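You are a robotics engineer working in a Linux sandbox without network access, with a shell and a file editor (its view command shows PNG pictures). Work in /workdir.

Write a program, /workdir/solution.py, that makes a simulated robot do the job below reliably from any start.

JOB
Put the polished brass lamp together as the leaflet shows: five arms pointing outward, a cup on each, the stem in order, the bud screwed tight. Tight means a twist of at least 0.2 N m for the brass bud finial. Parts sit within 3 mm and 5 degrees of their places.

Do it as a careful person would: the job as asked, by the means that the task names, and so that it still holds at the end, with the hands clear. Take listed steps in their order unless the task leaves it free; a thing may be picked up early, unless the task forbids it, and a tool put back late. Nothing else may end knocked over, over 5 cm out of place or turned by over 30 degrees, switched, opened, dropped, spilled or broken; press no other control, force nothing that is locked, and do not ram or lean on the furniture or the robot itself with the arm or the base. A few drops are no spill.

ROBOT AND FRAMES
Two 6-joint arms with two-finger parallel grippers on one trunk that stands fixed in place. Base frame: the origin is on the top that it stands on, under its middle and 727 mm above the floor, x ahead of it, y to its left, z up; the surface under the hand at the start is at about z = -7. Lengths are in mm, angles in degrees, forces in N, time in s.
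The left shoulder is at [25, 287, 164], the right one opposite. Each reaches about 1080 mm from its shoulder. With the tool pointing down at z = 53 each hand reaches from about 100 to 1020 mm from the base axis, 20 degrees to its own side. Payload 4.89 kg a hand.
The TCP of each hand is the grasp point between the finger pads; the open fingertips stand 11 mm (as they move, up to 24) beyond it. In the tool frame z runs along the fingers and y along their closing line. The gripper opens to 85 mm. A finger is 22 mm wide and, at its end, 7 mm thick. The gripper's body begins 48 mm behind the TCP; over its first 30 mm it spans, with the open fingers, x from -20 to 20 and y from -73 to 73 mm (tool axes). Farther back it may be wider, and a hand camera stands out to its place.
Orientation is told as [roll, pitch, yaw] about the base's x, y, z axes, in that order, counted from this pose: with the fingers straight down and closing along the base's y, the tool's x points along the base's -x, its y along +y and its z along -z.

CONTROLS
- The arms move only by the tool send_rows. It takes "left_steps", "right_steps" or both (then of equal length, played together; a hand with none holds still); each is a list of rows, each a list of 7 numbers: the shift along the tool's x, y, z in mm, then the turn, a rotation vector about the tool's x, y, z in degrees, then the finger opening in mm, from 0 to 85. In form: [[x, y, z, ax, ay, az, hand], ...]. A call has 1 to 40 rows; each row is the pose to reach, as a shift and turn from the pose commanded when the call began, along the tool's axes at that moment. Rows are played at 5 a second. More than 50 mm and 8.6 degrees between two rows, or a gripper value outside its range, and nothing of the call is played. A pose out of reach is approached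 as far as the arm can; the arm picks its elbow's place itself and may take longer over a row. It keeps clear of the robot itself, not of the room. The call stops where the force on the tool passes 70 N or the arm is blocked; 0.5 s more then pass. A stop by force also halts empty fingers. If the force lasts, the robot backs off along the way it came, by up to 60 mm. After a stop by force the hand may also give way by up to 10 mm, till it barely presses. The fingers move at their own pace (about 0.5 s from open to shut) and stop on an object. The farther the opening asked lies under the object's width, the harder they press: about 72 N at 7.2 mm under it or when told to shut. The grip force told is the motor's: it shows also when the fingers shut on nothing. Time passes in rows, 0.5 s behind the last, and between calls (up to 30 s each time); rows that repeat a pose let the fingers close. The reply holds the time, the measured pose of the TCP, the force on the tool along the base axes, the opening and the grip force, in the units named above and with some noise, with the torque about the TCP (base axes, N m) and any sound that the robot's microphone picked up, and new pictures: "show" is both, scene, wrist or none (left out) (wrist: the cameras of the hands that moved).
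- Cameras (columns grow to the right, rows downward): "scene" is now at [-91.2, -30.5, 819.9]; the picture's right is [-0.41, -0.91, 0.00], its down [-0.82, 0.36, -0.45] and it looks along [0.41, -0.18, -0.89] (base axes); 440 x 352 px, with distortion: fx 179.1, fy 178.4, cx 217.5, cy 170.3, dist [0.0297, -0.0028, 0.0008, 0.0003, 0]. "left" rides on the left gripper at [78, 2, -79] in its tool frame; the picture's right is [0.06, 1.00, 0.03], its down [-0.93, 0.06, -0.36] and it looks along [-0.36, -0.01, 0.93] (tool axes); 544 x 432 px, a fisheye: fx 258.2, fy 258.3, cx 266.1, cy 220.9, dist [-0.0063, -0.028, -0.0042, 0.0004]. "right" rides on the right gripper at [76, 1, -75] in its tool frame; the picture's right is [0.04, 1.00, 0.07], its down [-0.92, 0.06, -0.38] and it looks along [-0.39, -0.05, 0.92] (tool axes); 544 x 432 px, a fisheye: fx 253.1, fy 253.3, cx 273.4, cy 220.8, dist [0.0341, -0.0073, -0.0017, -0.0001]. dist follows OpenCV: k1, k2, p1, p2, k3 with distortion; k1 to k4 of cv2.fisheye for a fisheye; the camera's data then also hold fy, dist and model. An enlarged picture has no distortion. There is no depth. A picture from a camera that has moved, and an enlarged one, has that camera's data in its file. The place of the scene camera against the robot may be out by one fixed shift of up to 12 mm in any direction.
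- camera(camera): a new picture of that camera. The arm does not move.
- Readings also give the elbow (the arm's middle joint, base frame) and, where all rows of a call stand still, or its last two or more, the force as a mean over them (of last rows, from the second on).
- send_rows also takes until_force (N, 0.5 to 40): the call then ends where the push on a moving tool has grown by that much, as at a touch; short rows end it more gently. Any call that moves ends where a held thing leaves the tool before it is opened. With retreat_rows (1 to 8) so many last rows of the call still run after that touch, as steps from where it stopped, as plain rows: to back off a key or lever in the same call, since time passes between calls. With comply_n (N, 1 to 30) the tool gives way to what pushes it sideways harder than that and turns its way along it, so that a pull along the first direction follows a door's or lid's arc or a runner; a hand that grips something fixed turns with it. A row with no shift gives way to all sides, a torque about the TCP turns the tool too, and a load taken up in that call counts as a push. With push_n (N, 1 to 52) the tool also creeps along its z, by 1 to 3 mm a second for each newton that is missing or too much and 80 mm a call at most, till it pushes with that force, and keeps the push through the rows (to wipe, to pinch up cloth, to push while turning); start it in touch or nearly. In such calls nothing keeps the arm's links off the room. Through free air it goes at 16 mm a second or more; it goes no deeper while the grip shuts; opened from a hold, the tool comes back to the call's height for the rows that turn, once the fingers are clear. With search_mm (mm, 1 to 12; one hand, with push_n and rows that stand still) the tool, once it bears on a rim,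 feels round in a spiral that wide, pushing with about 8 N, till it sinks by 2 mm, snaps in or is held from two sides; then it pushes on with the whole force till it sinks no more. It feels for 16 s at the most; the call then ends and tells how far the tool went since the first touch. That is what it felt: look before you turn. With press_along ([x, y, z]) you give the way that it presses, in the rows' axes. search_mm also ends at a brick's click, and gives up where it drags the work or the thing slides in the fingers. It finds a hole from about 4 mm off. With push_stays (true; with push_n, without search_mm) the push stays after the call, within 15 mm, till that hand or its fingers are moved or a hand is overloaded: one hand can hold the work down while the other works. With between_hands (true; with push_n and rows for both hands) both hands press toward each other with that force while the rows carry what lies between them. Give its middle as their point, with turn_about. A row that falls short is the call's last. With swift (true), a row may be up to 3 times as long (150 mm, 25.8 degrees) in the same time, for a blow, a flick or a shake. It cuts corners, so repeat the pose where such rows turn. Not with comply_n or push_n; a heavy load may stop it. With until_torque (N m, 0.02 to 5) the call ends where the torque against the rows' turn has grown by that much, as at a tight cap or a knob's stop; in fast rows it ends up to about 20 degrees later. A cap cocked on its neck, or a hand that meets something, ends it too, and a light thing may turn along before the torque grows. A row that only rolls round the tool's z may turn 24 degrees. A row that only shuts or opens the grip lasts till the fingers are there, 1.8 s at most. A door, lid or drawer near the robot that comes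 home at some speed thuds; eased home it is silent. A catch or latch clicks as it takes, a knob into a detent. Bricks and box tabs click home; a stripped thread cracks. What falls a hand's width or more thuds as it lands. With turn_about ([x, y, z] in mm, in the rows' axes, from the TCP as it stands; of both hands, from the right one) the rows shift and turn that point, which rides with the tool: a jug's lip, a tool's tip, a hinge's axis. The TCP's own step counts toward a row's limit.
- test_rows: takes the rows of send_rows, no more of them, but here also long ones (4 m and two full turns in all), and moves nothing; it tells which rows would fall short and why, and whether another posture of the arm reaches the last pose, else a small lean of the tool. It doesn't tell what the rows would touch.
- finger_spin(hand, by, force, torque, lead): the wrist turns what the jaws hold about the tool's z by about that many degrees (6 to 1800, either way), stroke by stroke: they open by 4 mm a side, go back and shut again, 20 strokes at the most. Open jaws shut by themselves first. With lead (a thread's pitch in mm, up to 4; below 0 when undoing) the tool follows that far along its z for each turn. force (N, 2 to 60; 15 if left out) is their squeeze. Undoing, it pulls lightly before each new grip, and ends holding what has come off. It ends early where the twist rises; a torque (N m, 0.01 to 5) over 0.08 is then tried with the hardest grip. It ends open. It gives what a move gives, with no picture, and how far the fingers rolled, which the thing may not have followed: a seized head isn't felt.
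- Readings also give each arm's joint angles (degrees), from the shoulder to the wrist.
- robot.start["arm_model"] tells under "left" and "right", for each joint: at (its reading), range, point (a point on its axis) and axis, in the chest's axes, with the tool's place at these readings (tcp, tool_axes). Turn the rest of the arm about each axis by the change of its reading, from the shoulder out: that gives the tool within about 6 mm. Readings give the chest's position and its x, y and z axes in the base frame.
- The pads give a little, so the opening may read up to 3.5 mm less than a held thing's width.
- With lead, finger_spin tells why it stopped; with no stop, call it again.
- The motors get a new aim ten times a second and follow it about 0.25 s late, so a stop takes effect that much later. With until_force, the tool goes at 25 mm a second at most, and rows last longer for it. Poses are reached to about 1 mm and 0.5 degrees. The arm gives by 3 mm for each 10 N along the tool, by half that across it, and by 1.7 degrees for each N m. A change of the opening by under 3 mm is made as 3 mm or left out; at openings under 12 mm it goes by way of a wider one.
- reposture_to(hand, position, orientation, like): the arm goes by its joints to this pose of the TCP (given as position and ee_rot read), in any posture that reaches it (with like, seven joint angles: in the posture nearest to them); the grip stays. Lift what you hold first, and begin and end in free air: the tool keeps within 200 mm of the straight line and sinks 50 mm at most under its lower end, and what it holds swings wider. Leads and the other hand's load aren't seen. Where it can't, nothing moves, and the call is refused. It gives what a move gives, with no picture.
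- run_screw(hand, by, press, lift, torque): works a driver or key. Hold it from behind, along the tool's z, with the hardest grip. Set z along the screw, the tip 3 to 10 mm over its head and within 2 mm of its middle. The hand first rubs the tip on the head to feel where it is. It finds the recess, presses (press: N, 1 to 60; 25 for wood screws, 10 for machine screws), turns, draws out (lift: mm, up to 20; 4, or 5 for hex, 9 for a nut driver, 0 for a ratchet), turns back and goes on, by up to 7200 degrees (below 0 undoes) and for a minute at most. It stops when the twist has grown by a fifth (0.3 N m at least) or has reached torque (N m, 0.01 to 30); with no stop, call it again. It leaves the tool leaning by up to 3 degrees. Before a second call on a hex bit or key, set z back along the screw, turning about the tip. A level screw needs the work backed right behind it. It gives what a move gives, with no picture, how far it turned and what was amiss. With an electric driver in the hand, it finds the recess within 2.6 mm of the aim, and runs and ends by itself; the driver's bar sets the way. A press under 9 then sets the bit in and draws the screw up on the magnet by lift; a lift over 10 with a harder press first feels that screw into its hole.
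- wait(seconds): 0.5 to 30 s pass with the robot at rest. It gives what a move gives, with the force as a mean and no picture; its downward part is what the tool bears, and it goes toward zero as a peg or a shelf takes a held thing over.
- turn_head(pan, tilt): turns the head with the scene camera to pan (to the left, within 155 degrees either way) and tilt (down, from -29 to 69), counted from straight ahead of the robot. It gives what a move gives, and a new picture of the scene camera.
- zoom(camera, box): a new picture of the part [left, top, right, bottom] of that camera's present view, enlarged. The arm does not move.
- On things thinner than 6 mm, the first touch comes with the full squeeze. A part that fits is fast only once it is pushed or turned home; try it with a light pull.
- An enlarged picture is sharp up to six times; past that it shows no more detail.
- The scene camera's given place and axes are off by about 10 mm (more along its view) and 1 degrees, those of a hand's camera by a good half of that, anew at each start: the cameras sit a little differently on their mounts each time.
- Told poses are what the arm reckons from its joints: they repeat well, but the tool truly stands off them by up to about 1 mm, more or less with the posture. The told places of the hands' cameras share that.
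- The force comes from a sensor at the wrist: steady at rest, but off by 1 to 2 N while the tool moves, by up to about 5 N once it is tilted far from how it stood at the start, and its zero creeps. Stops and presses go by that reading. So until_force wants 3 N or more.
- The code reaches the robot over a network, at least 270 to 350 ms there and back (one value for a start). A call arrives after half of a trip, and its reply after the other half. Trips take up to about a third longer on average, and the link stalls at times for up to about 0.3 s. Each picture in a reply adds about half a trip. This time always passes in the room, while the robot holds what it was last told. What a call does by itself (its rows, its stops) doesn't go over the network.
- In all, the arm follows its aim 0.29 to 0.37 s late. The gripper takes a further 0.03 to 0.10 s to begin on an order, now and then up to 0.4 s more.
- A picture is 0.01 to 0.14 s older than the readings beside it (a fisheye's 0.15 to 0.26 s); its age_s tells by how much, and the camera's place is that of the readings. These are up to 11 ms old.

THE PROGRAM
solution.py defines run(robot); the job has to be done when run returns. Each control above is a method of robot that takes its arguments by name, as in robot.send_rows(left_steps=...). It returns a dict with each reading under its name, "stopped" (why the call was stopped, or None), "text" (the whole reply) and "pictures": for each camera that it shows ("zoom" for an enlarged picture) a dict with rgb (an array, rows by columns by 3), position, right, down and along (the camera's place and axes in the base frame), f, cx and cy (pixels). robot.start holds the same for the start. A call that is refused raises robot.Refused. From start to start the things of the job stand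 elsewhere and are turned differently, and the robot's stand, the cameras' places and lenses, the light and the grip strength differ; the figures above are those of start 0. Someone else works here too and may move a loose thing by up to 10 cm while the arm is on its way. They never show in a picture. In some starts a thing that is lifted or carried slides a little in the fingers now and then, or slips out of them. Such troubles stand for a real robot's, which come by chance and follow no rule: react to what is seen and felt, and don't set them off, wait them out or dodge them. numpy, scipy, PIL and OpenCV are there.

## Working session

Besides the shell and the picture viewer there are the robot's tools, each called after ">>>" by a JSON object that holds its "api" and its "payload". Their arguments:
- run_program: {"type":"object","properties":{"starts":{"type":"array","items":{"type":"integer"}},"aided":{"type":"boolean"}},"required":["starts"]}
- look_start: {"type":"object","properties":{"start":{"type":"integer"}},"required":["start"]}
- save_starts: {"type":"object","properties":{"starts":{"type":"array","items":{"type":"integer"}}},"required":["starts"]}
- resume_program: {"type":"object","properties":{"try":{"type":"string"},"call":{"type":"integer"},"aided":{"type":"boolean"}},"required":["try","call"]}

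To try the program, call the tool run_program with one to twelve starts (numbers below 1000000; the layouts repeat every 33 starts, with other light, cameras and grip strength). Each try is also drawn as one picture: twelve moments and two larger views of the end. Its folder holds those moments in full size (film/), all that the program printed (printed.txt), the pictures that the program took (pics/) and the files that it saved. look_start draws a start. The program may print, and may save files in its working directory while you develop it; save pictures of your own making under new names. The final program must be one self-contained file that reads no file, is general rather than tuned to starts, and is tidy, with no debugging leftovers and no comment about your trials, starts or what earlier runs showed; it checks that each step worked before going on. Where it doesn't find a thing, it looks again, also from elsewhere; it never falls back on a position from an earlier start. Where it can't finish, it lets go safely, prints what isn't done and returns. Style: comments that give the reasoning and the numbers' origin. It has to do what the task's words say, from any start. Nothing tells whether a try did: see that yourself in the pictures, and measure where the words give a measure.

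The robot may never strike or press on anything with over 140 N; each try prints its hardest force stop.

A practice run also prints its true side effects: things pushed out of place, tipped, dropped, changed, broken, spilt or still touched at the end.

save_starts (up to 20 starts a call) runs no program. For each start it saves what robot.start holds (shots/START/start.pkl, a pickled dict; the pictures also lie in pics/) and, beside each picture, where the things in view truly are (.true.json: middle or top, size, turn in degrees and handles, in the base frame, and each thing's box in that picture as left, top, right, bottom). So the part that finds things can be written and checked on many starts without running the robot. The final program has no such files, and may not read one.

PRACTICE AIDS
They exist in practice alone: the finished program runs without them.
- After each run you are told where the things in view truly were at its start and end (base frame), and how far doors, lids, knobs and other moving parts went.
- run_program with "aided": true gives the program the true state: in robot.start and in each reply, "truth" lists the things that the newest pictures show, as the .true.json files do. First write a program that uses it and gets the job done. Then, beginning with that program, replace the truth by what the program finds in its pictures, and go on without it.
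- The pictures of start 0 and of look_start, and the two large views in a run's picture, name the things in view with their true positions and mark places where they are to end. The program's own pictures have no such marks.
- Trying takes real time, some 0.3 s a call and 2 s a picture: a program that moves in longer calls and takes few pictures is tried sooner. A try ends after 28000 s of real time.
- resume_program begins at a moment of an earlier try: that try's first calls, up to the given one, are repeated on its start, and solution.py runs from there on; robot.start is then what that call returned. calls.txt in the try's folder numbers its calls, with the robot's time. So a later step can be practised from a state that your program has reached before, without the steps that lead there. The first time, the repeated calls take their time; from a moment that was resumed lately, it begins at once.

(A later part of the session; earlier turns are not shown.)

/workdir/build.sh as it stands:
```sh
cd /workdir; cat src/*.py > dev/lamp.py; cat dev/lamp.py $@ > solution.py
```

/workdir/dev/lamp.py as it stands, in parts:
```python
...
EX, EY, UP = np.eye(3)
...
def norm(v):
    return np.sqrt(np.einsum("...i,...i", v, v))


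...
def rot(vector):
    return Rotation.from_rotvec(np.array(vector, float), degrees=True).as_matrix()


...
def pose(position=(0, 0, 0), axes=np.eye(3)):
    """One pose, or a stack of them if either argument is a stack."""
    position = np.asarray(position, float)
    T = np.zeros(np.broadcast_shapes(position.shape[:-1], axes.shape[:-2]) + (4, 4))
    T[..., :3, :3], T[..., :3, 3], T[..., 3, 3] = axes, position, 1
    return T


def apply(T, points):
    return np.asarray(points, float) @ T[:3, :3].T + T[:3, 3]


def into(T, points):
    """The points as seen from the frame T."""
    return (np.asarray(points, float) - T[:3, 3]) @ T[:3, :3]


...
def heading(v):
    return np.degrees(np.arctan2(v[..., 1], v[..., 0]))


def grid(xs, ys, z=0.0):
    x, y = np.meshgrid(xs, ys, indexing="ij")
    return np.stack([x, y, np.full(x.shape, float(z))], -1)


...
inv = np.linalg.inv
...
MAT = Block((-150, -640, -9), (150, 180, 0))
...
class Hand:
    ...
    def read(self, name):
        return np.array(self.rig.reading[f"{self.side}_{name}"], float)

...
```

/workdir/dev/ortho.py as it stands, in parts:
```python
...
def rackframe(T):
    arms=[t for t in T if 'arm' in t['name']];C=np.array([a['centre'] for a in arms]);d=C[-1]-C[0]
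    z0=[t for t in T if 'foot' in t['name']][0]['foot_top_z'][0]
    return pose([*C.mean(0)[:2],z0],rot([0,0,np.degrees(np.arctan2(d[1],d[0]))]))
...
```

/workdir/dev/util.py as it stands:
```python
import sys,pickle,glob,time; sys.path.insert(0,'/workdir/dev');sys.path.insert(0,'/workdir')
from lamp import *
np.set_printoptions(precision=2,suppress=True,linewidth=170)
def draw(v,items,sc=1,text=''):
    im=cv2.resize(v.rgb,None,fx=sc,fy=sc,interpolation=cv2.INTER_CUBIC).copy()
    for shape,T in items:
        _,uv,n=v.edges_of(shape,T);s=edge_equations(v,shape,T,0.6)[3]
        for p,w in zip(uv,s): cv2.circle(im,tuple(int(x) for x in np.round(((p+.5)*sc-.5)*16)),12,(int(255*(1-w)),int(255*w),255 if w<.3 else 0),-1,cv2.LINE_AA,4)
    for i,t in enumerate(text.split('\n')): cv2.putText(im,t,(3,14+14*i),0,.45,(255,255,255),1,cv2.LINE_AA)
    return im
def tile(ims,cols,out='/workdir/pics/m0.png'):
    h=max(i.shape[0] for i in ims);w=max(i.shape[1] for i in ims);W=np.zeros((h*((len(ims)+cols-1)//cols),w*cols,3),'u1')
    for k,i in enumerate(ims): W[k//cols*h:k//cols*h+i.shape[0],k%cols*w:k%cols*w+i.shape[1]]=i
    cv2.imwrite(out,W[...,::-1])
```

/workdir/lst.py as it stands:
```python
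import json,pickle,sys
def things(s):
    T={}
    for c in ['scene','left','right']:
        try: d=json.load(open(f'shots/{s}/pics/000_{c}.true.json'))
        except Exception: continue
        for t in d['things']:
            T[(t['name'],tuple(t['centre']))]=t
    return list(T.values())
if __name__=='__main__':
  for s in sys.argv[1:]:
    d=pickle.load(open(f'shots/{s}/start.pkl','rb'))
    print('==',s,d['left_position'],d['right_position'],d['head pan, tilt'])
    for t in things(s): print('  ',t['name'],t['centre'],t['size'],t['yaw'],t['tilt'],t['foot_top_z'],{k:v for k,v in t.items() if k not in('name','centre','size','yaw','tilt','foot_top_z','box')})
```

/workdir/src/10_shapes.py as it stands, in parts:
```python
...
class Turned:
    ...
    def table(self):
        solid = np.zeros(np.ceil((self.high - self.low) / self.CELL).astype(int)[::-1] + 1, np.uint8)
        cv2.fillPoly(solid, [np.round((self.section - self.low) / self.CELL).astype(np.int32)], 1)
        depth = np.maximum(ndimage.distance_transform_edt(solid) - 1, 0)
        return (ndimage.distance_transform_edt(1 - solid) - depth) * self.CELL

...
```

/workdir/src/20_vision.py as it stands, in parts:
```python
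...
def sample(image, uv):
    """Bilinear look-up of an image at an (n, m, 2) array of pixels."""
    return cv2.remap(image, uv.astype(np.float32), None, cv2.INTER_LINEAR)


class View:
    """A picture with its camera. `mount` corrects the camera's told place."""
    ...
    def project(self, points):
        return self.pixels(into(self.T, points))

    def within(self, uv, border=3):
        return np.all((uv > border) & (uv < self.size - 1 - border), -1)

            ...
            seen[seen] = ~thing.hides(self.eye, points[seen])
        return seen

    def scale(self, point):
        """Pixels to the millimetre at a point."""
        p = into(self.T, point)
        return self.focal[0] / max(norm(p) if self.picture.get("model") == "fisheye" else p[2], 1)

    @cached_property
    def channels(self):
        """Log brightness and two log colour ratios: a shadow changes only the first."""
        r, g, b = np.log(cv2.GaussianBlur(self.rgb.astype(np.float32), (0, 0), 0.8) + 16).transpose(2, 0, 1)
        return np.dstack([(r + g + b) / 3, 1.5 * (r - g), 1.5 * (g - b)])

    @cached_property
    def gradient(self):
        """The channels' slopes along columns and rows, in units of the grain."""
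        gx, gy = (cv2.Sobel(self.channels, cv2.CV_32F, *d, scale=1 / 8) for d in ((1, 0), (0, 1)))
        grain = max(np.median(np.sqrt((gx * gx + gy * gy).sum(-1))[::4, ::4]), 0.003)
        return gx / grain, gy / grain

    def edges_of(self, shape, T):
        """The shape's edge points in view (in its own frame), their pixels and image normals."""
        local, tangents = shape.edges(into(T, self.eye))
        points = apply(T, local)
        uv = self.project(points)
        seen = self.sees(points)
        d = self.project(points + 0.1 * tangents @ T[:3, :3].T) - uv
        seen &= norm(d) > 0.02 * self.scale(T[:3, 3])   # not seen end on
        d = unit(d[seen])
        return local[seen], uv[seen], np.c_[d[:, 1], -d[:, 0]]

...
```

View /workdir/pics/m0.png

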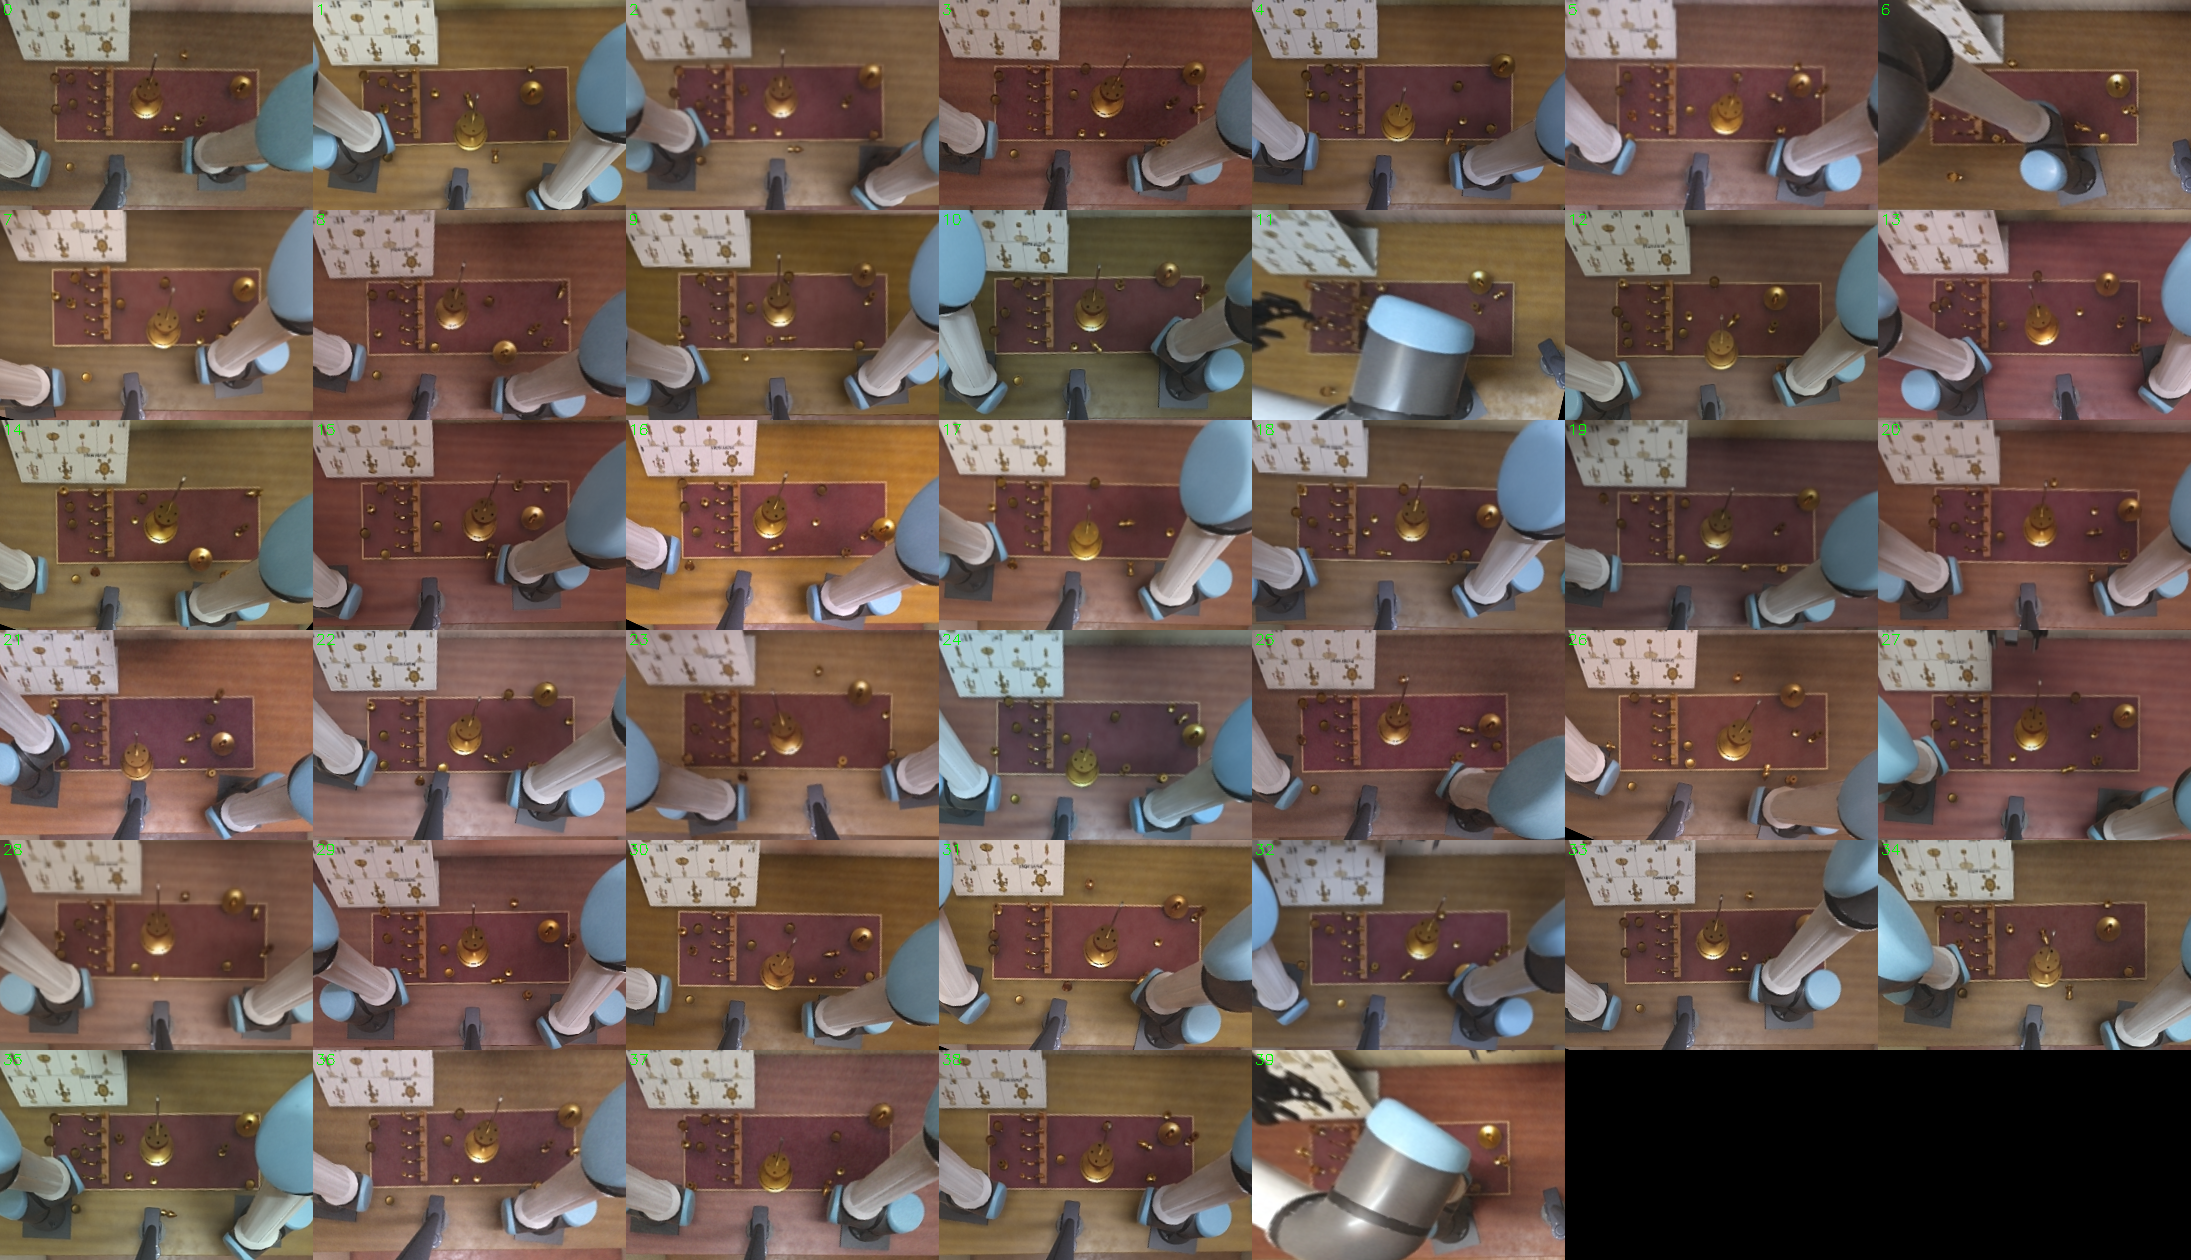

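```bash
cd /workdir && python3 - <<'E'
s=open('src/20_vision.py').read()
s=s.replace('''    def edges_of(self, shape, T):''','''    def shrunk(self, point, scale):
        """This view with no more than so many pixels to the millimetre at a point."""
        size = np.round(self.size * min(scale / self.scale(point), 1)).astype(int)
        (f, fy), (cx, cy) = self.focal * size / self.size, (self.middle + 0.5) * size / self.size - 0.5
        rgb = cv2.resize(self.rgb, tuple(size), interpolation=cv2.INTER_AREA)
        return View({**self.picture, "rgb": rgb, "f": f, "fy": fy, "cx": cx, "cy": cy},
                    inv(self.told) @ self.T, self.blockers)

    @cached_property
    def evidence(self):
        """For each direction of the normal, a map of how near (within 3 pixels) a clear edge runs."""
        gx, gy = self.slopes
        xx, xy, yy = (gx * gx).sum(-1), (gx * gy).sum(-1), (gy * gy).sum(-1)
        turn, strength = 0.5 * np.arctan2(2 * xy, xx - yy), np.sqrt(np.hypot(2 * xy, xx - yy))
        here, across = np.dstack(np.meshgrid(*map(np.arange, self.size))), np.dstack([np.cos(turn), np.sin(turn)])
        crest = strength >= np.maximum(sample(strength, here + across), sample(strength, here - across))
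        clear = crest * strength ** 2 / (strength ** 2 + 0.025 ** 2)   # wood grain stays under 0.01 a pixel
        maps = []
        for k in range(self.BINS):
            edge = clear * (np.cos(2 * (turn - np.pi * k / self.BINS)) > 0.8)
            spread = [share * cv2.dilate(edge, cv2.getStructuringElement(cv2.MORPH_ELLIPSE, (size, size)))
                      for size, share in ((1, 1), (3, 0.9), (5, 0.55), (7, 0.2))]
            maps.append(np.max(spread, 0))
        return np.array(maps)

    def edges_of(self, shape, T):''')
s=s.replace('''    @cached_property
    def gradient(self):
        """The channels' slopes along columns and rows, in units of the grain."""
        gx, gy = (cv2.Sobel(self.channels, cv2.CV_32F, *d, scale=1 / 8) for d in ((1, 0), (0, 1)))
''','''    @cached_property
    def slopes(self):
        """The channels' slopes along columns and rows."""
        return [cv2.Sobel(self.channels, cv2.CV_32F, *d, scale=1 / 8) for d in ((1, 0), (0, 1))]

    @cached_property
    def gradient(self):
        """The slopes in units of the picture's grain."""
        gx, gy = self.slopes
''')
s+='''

def sweep(view, shape, T, shifts):
    """Slides a shape's edges over a coarse view; gives the best (score, pose)."""
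    local, _, normals = view.edges_of(shape, T)
    if len(local) < 15:
        return 0.0, T
    local, normals = (x[::1 + len(x) // 160] for x in (local, normals))
    bins = np.round(np.arctan2(normals[:, 1], normals[:, 0]) / np.pi * view.BINS).astype(int) % view.BINS
    u, v = np.clip(view.project(apply(T, local) + shifts[:, None]) + 0.5, 0, view.size - 1).astype(int).T
    scores = view.evidence[bins[:, None], v, u].sum(0) / (len(local) + 10)   # few points prove little
    return scores.max(), pose(shifts[scores.argmax()]) @ T


def disc(radius, step):
    """Level shifts up to a radius."""
    along = np.arange(-(radius // step), radius // step + 1) * step
    shifts = grid(along, along).reshape(-1, 3)
    return shifts[norm(shifts) <= radius]
'''
open('src/20_vision.py','w').write(s)
E
cat > src/50_find.py <<'E'

# ----------------------------------------------------------------------------
# Finding the mat, the foot and the loose parts.
# ----------------------------------------------------------------------------

MAT_MIDDLE, BRAID = (MAT.low + MAT.high) * (0.5, 0.5, 0), 6   # a light braid, 6 mm wide, hems the dark mat


def find_mat(views, guess, reach, turns, cell, slack):
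    """The bench frame that lays the mat's outline best on the braid, and how much braid was seen.

    It looks `reach` mm round the guess; the views may disagree by `slack` mm.
    """
    sides = np.round(((MAT.high - MAT.low)[:2] - BRAID) / cell).astype(int)
    spare, beside = round(reach / cell), round(7 / cell) + 1
    ground = grid(*((np.arange(-spare, n + spare + 1) - n / 2) * cell for n in sides))
    frames = [guess @ pose(MAT_MIDDLE, rot(turn * UP)) for turn in turns]
    scores = np.zeros((len(views), len(turns), 2 * spare + 1, 2 * spare + 1), np.float32)
    for view, maps in zip(views, scores):
        green = np.log(view.rgb[..., 1].astype(np.float32) + 16)
        for frame, score in zip(frames, maps):
            uv = view.project(apply(frame, ground))
            light, red = sample(green, uv), sample(view.channels[..., 1], uv) * view.within(uv)
            for axis, inward in itertools.product((0, 1), (1, -1)):
                # The braid is much lighter than the red mat on one side, and no darker than the table.
                inner, outer = (light - np.roll(light, -way * beside, axis) for way in (inward, -inward))
                braid = np.clip(np.minimum(inner, outer + 0.08) / 0.25, 0, 1) \
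                    * np.clip(np.roll(red, -inward * beside, axis) / 0.15 - 1.3, 0, 1)
                run = np.cumsum(np.moveaxis(braid, axis, 0), 1)
                run = run[:2 * spare + 1] if inward > 0 else run[sides[axis]:]
                score += np.moveaxis(run[:, sides[1 - axis]:] - run[:, :2 * spare + 1], 0, axis) / (2 * sides.sum())
    window = np.array([1, round(slack / cell), round(slack / cell)])
    agreed = sum(ndimage.maximum_filter(s, 2 * window + 1) + 0.1 * s for s in scores)
    k, *shift = np.unravel_index(agreed.argmax(), agreed.shape)
    return frames[k] @ pose(np.r_[np.subtract(shift, spare) * cell, 0] - MAT_MIDDLE), agreed.max() / 1.1
E
sh build.sh; cat > dev/t10.py <<'E'
from util import *
from lst import things
from ortho import rackframe
for s in range(40):
    F=rackframe(things(s));d=pickle.load(open(f'shots/{s}/start.pkl','rb'));V=[View(p) for p in d['pictures'].values()]
    t=time.time();B,sc=find_mat(V,pose((350,350,4)),560,np.arange(-48,40,2),5,15)
    print(s,into(F,apply(B,MAT_MIDDLE))[:2].round()-MAT_MIDDLE[:2],round(heading((inv(F)@B)[:,0]),1),round(sc,2),end=' | ')
print(time.time()-t)
E
python3 dev/t10.py
```

```text
0 [1. 6.] 0.5 1.25 | 1 [-0. -2.] -0.2 1.35 | 2 [6. 6.] -0.3 1.08 | 3 [ 3. -1.] 0.8 1.05 | 4 [10. -1.] -0.1 1.46 | 5 [ 6. 10.] -0.2 1.2 | 6 [-7. -2.] 0.2 1.57 | 7 [18. -4.] 1.9 1.04 | 8 [-3. -4.] 0.4 1.67 | 9 [13. -5.] 0.3 1.12 | 10 [ 3. -4.] 1.7 1.0 | 11 [ 1. -4.] 0.1 1.15 | 12 [-14.   4.] -0.1 1.35 | 13 [-10.  -2.] 0.2 1.34 | 14 [5. 0.] 0.1 1.45 | 15 [-1. 16.] -0.5 1.09 | 16 [17. -2.] 1.6 1.14 | 17 [13.  1.] 0.9 0.94 | 18 [ 4. 31.] -0.9 0.83 | 19 [-9.  8.] -0.5 1.19 | 20 [-4.  0.] -0.5 1.44 | 21 [6. 4.] -0.2 1.27 | 22 [-0. -1.] 0.1 0.92 | 23 [ 12. -10.] -0.0 1.03 | 24 [-2. -3.] 0.2 0.82 | 25 [13. 12.] 0.7 1.4 | 26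 [-3.  5.] -0.2 1.31 | 27 [ 3. -5.] 1.1 1.4 | 28 [  6. -10.] 1.0 0.78 | 29 [ 2. -2.] 0.7 1.08 | 30 [-1. -5.] 1.9 1.39 | 31 [11.  6.] 1.4 1.08 | 32 [ -5. -13.] 0.7 1.08 | 33 [ -4. -14.] 0.5 0.9 | 34 [-0. -2.] -0.2 1.17 | 35 [10.  0.] 1.7 0.98 | 36 [ 6. -4.] -0.9 1.1 | 37 [ 10. -11.] -0.1 1.03 | 38 [-4.  9.] -0.2 1.2 | 39 [-2.  8.] 0.2 1.22 | 1.4261107444763184
```

```bash
cd /workdir && ls && wc -l src/*.py dev/*.py && cat build.sh && cat src/00_head.py src/10_shapes.py
```

```text
__pycache__
build.sh
dev
lst.py
lst2.py
mont.py
pics
runs
shots
solution.py
src
start0
    89 src/00_head.py
   217 src/10_shapes.py
   196 src/20_vision.py
    99 src/30_body.py
   320 src/40_rig.py
    35 src/50_find.py
    23 dev/aid.py
    58 dev/base0.py
    37 dev/e1.py
    49 dev/e2.py
    14 dev/e3.py
    57 dev/e4.py
    29 dev/e5.py
   108 dev/e6.py
   956 dev/lamp.py
    15 dev/m1.py
     6 dev/m2.py
    29 dev/mock.py
    39 dev/ortho.py
    18 dev/side.py
    20 dev/side2.py
    19 dev/t1.py
     8 dev/t10.py
    30 dev/t2.py
    13 dev/t3.py
    24 dev/t4.py
    18 dev/t5.py
    28 dev/t6.py
    11 dev/t7.py
    15 dev/t8.py
    44 dev/t9.py
    14 dev/util.py
    19 dev/wire.py
  2657 total
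cd /workdir; cat src/*.py > dev/lamp.py; cat dev/lamp.py $@ > solution.py
"""Puts the brass branch lamp together as its leaflet shows."""
import collections
import itertools
from functools import cached_property

import cv2
import numpy as np
from scipy import ndimage
from scipy.spatial.distance import cdist
from scipy.spatial.transform import Rotation

# ----------------------------------------------------------------------------
# Geometry. Poses are 4 x 4 matrices in the base frame; mm and degrees.
# ----------------------------------------------------------------------------

EX, EY, UP = np.eye(3)
HANDS = ("left", "right")
DOWN = np.diag([-1.0, 1.0, -1.0])  # the tool's axes at roll = pitch = yaw = 0


def norm(v):
    return np.sqrt(np.einsum("...i,...i", v, v))


def unit(v):
    v = np.asarray(v, float)
    return v / np.maximum(norm(v), 1e-9)[..., None]


def rot(vector):
    return Rotation.from_rotvec(np.array(vector, float), degrees=True).as_matrix()


def rotvec(matrix):
    return Rotation.from_matrix(matrix).as_rotvec(degrees=True)


def pose(position=(0, 0, 0), axes=np.eye(3)):
    """One pose, or a stack of them if either argument is a stack."""
    position = np.asarray(position, float)
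    T = np.zeros(np.broadcast_shapes(position.shape[:-1], axes.shape[:-2]) + (4, 4))
    T[..., :3, :3], T[..., :3, 3], T[..., 3, 3] = axes, position, 1
    return T


def apply(T, points):
    return np.asarray(points, float) @ T[:3, :3].T + T[:3, 3]


def into(T, points):
    """The points as seen from the frame T."""
    return (np.asarray(points, float) - T[:3, 3]) @ T[:3, :3]


def axes_along(z, x=None):
    """Axes with the given z, and with x as near to the given one as can be."""
    z = unit(z)
    if x is None:
        x = EX if abs(z[0]) < 0.9 else EY
    y = unit(np.cross(z, x))
    return np.stack([np.cross(y, z), y, z], -1)


def angle(a, b):
    return np.degrees(np.arccos(np.clip(np.sum(unit(a) * unit(b), -1), -1, 1)))


def heading(v):
    return np.degrees(np.arctan2(v[..., 1], v[..., 0]))


def grid(xs, ys, z=0.0):
    x, y = np.meshgrid(xs, ys, indexing="ij")
    return np.stack([x, y, np.full(x.shape, float(z))], -1)


def box_distance(points, low, high):
    """Signed distance from an axis-aligned box."""
    d = np.maximum(np.asarray(low) - points, points - np.asarray(high))
    return norm(np.maximum(d, 0)) + np.minimum(d.max(-1), 0)


def segment_distance(points, a, b):
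    a, b = np.asarray(a, float), np.asarray(b, float)
    t = np.clip((points - a) @ (b - a) / ((b - a) @ (b - a)), 0, 1)
    return norm(points - a - t[..., None] * (b - a))


inv = np.linalg.inv

# ----------------------------------------------------------------------------
# The lamp's parts. Each shape tells its signed distance (for clearance and for
# what hides what) and the edges that a camera at `eye` would see of it.
# ----------------------------------------------------------------------------


def along_line(a, b, spacing):
    """Evenly spaced edge samples from a to b, as rows of point and tangent."""
    n = max(1, round(norm(b - a) / spacing))
    t = (np.arange(n)[:, None] + 0.5) / n
    return np.hstack([a + t * (b - a), np.tile(unit(b - a), (n, 1))])


class Turned:
    """A solid of revolution about z, from its section as (radius, height)."""

    CELL = 0.2     # mm; resolution of the distance table
    CREASE = 42    # polished brass shows no line where the section bends less

    def __init__(self, section, spacing=2.0, at=(0, 0, 0)):
        self.section, self.spacing, self.at = np.array(section, float), spacing, np.array(at, float)
        step = unit(np.roll(self.section, -1, 0) - self.section)
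        self.normals = np.c_[step[:, 1], -step[:, 0]]
        self.sharp = angle(step, np.roll(step, 1, 0)) > self.CREASE
        counts = [max(16, round(2 * np.pi * r / spacing)) if r else 0 for r, _ in self.section]
        self.corner = np.repeat(np.arange(len(counts)), counts)
        turn = np.concatenate([np.linspace(0, 2 * np.pi, n, endpoint=False) for n in counts])
        (r, z), c, s = self.section[self.corner].T, np.cos(turn), np.sin(turn)
        self.outward = np.c_[c, s]
        self.rings = np.c_[r * c, r * s, z, -s, c, 0 * z]
        self.low = np.array([0, self.section[:, 1].min() - 20])
        self.high = self.section.max(0) + 20
        lines = np.vstack([along_line(*np.insert(pair, 1, 0, 1), 8)[:, :3] for pair in zip(self.section, self.section[1:])])
        self.skin = np.vstack([self.rings[::4, :3], lines]) + self.at

    @cached_property
    def table(self):
        solid = np.zeros(np.ceil((self.high - self.low) / self.CELL).astype(int)[::-1] + 1, np.uint8)
        cv2.fillPoly(solid, [np.round((self.section - self.low) / self.CELL).astype(np.int32)], 1)
        depth = np.maximum(ndimage.distance_transform_edt(solid) - 1, 0)
        return (ndimage.distance_transform_edt(1 - solid) - depth) * self.CELL

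    def distance(self, points):
        p = points - self.at
        r, z = np.hypot(p[..., 0], p[..., 1]), p[..., 2]
        rc, zc = np.minimum(r, self.high[0]), np.clip(z, self.low[1], self.high[1])
        near = self.table[((zc - self.low[1]) / self.CELL + 0.5).astype(int), (rc / self.CELL + 0.5).astype(int)]
        far = np.hypot(np.maximum(r - self.high[0] + 20, 0),
                       np.maximum(np.maximum(self.low[1] - z, z - self.high[1]) + 20, 0))
        return np.where(far > 20, np.maximum(near, far), near)

    def edges(self, eye):
        eye = eye - self.at
        (r, z), (nr, nz) = self.section.T, self.normals.T
        offset = nz * (eye[2] - z) - nr * r   # a face is seen where offset + nr * reach > 0
        reach = self.outward @ eye[:2]
        after, before = (offset[i] + nr[i] * reach > 0 for i in (self.corner, self.corner - 1))
        rows = [self.rings[(after != before) | (after & self.sharp[self.corner])]]
        rho = np.hypot(eye[0], eye[1])
        for i in np.flatnonzero(np.abs(offset[:-1]) < np.abs(nr[:-1]) * rho):
            for side in (1, -1):   # the two lines where a cone turns away from the eye
                turn = np.arctan2(eye[1], eye[0]) + side * np.arccos(-offset[i] / (nr[i] * rho))
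                ends = [np.array([r[k] * np.cos(turn), r[k] * np.sin(turn), z[k]]) for k in (i, i + 1)]
                rows.append(along_line(*ends, self.spacing))
        return np.vstack(rows) + np.r_[self.at, 0, 0, 0]


class Block:
    def __init__(self, low, high):
        self.low, self.high = np.array(low, float), np.array(high, float)
        self.skin = np.array(list(itertools.product(*zip(self.low, self.high))))

    @cached_property
    def lines(self):
        return np.vstack([along_line(a, b, 2.0) for a, b in itertools.combinations(self.skin, 2)
                          if np.count_nonzero(a - b) == 1])

    def distance(self, points):
        return box_distance(points, self.low, self.high)

    def edges(self, eye):
        return self.lines


class Tube:
    def __init__(self, a, b, radius):
        self.a, self.b, self.radius = np.array(a, float), np.array(b, float), radius
        self.line = along_line(self.a, self.b, 2.5)
        self.skin = np.vstack([end + radius * side * np.eye(3) for end in (self.a, self.b) for side in (1, -1)])

    def distance(self, points):
        return segment_distance(points, self.a, self.b) - self.radius

    def edges(self, eye):
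        side = np.r_[self.radius * unit(np.cross(self.b - self.a, eye - self.a)), 0, 0, 0]
        return np.vstack([self.line + side, self.line - side])


class Outline:
    """A closed line on a face, such as the mouth of a socket."""

    def __init__(self, corners, spacing):
        self.lines = np.vstack([along_line(a, b, spacing) for a, b in zip(corners, np.roll(corners, -1, 0))])

    def edges(self, eye):
        return self.lines


class Shape:
    """A part: its solids, the lines on them, and a ball (centre, radius) round it."""

    def __init__(self, name, solids, outlines=()):
        self.name, self.solids, self.outlines = name, solids, list(outlines)
        self.skin = np.vstack([s.skin for s in solids])
        self.centre = (self.skin.min(0) + self.skin.max(0)) / 2
        if len(solids) == 1 and isinstance(solids[0], Turned):
            self.centre[:2] = 0
        self.height, self.radius = self.skin[:, 2].max(), norm(self.skin - self.centre).max()
        self.march = 0.7 + min(1.8 * self.radius, 110) * np.linspace(0, 1, 32) ** 1.7

    def distance(self, points):
        return np.min([s.distance(points) for s in self.solids], 0)

    def edges(self, eye):
        """Points and tangents of the edges that the part itself doesn't hide."""
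        rows = np.vstack([s.edges(eye) for s in self.solids + self.outlines])
        rays = rows[:, None, :3] + self.march[:, None] * unit(eye - rows[:, :3])[:, None]
        rows = rows[self.distance(rays).min(1) > -0.3]
        return rows[:, :3], rows[:, 3:]


def turned_part(name, section):
    return Shape(name, [Turned(section)])


# Sections measured on enlarged side views. Each part's origin is the middle of
# the face that it stands on in the finished lamp.
BORE = 4.6
BELL = turned_part("bell", [(BORE, 0), (20, 0), (20, 9), (15.5, 13), (10.8, 22.5), (13, 26), (BORE, 26)])
BALL = turned_part("ball", [(BORE, 0), (11, 0), (16, 4), (19, 10), (19, 18), (16, 24), (11, 28), (BORE, 28)])
COLUMN = turned_part("column", [(BORE, 0), (15, 0), (15, 8), (10, 11), (10, 22), (13, 26), (10, 30), (10, 41),
                                (15, 44), (15, 52), (BORE, 52)])
BOWL = turned_part("bowl", [(BORE, 0), (17, 0), (17, 3), (32, 6.3), (44, 16), (47, 18), (44, 18), (32, 9),
                            (11, 5.5), (10, 8), (10, 34), (BORE, 34)])
COLLAR = turned_part("collar", [(BORE, 0), (11, 0), (16, 3), (16, 13), (11, 16), (BORE, 16)])
BUD = turned_part("bud", [(0, 16), (4.2, 16), (4.2, 0), (14, 0), (14, 12.3), (7.8, 16), (8.2, 20.5), (14, 28),
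                          (15, 35), (11.3, 45), (5.5, 55.5), (0, 64.3)])
CUP = turned_part("cup", [(0, 10), (4, 10), (4, 0), (10.8, 0), (10.5, 3), (7.6, 5), (7.6, 10), (16.5, 13),
                          (19.4, 16), (20, 26), (18, 26), (16, 18), (0, 18)])

# The foot: a hub with five square sockets, and the rod with its threaded tip.
HUB_TOP, ROD_TOP, SOCKET_RING, SOCKET = 98.0, 266.6, 30.0, 8.5
FOOT = Shape("foot", [Turned(
    [(0, 0), (68, 0), (68, 5.8), (60, 9), (58, 14), (44, 20), (30, 30), (18, 42), (15, 52), (21, 58), (15, 66),
     (22, 76), (43, 76), (43, HUB_TOP), (3.9, HUB_TOP), (3.9, ROD_TOP - 0.9), (3, ROD_TOP), (0, ROD_TOP)], 3.0)],
    [Outline(apply(pose(axes=rot(72 * k * UP)) @ pose((SOCKET_RING, 0, HUB_TOP)),
                   SOCKET / 2 * np.array([(1, 1, 0), (-1, 1, 0), (-1, -1, 0), (1, -1, 0)])), 1.5)
     for k in range(5)])

# One of the lamp's five arms, called a branch here to tell it from the robot's:
# a square peg under a block, a bent tube, and a plate with a pin for the cup.
# Its origin is the root of the peg, and x points outward.
PEG, PIN, PIN_LENGTH = 17.0, np.array([74.4, 0, 19.6]), 8.9
BENDS = [(12.7, 0, 11.4), (24.1, 0, 8.4), (34.5, 0, -6.7), (48.2, 0, -14.5), (63.7, 0, -10.8), (74.4, 0, 2.3),
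         (74.4, 0, 15.6)]
BRANCH = Shape("arm", [
    Block((-4, -4, -PEG), (4, 4, 0)), Block((-4.5, -5.5, 0), (12.9, 5.5, 20.7)),
    Turned([(0, -4.2), (8, -4.2), (8.55, -3.95), (8.8, -3.4), (8.8, -0.8), (8.55, -0.25), (8, 0), (4.2, 0),
            (3.6, 0.25), (3.4, 0.8), (3.4, 7.2), (2.2, PIN_LENGTH), (0, PIN_LENGTH)], 1.5, PIN),
    *(Tube(a, b, 3.85) for a, b in zip(BENDS, BENDS[1:]))])


class Balls:
    """A solid made of balls, given as rows of centre and radius."""

    def __init__(self, rows):
        self.rows = rows
        self.skin = np.vstack([rows[:, :3] + rows[:, 3:], rows[:, :3] - rows[:, 3:]])

    def distance(self, points):
        gaps = cdist(points.reshape(-1, 3), self.rows[:, :3]) - self.rows[:, 3]
        return gaps.min(1).reshape(points.shape[:-1])


class Thing:
    """A shape at a pose. `margin` is how far out that pose may be."""

    def __init__(self, shape, T=np.eye(4), margin=0.0):
        self.shape, self.T, self.margin = shape, T, margin

    @property
    def centre(self):
        return apply(self.T, self.shape.centre)

    @property
    def axis(self):
        return self.T[:3, 2]

    def distance(self, points):
        return self.shape.distance(into(self.T, points)) - self.margin

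    def hides(self, eye, points):
        """Which of the points it keeps from the eye: each ray walks on by its distance from it."""
        ray, length = unit(points - eye), norm(points - eye)
        middle = ray @ (self.centre - eye)
        half = np.sqrt(np.maximum((self.shape.radius + self.margin) ** 2 - norm(self.centre - eye) ** 2
                                  + middle ** 2, 0))
        gone, end = np.maximum(middle - half, 0), np.minimum(middle + half, length - 1.5)
        hidden, walking = np.zeros(len(points), bool), np.flatnonzero(gone < end)
        for _ in range(24):
            if len(walking):
                free = self.distance(eye + gone[walking, None] * ray[walking])
                hidden[walking] = free < 0.1
                gone[walking] += np.maximum(free, 1)
                walking = walking[~hidden[walking] & (gone[walking] < end[walking])]
        return hidden
```

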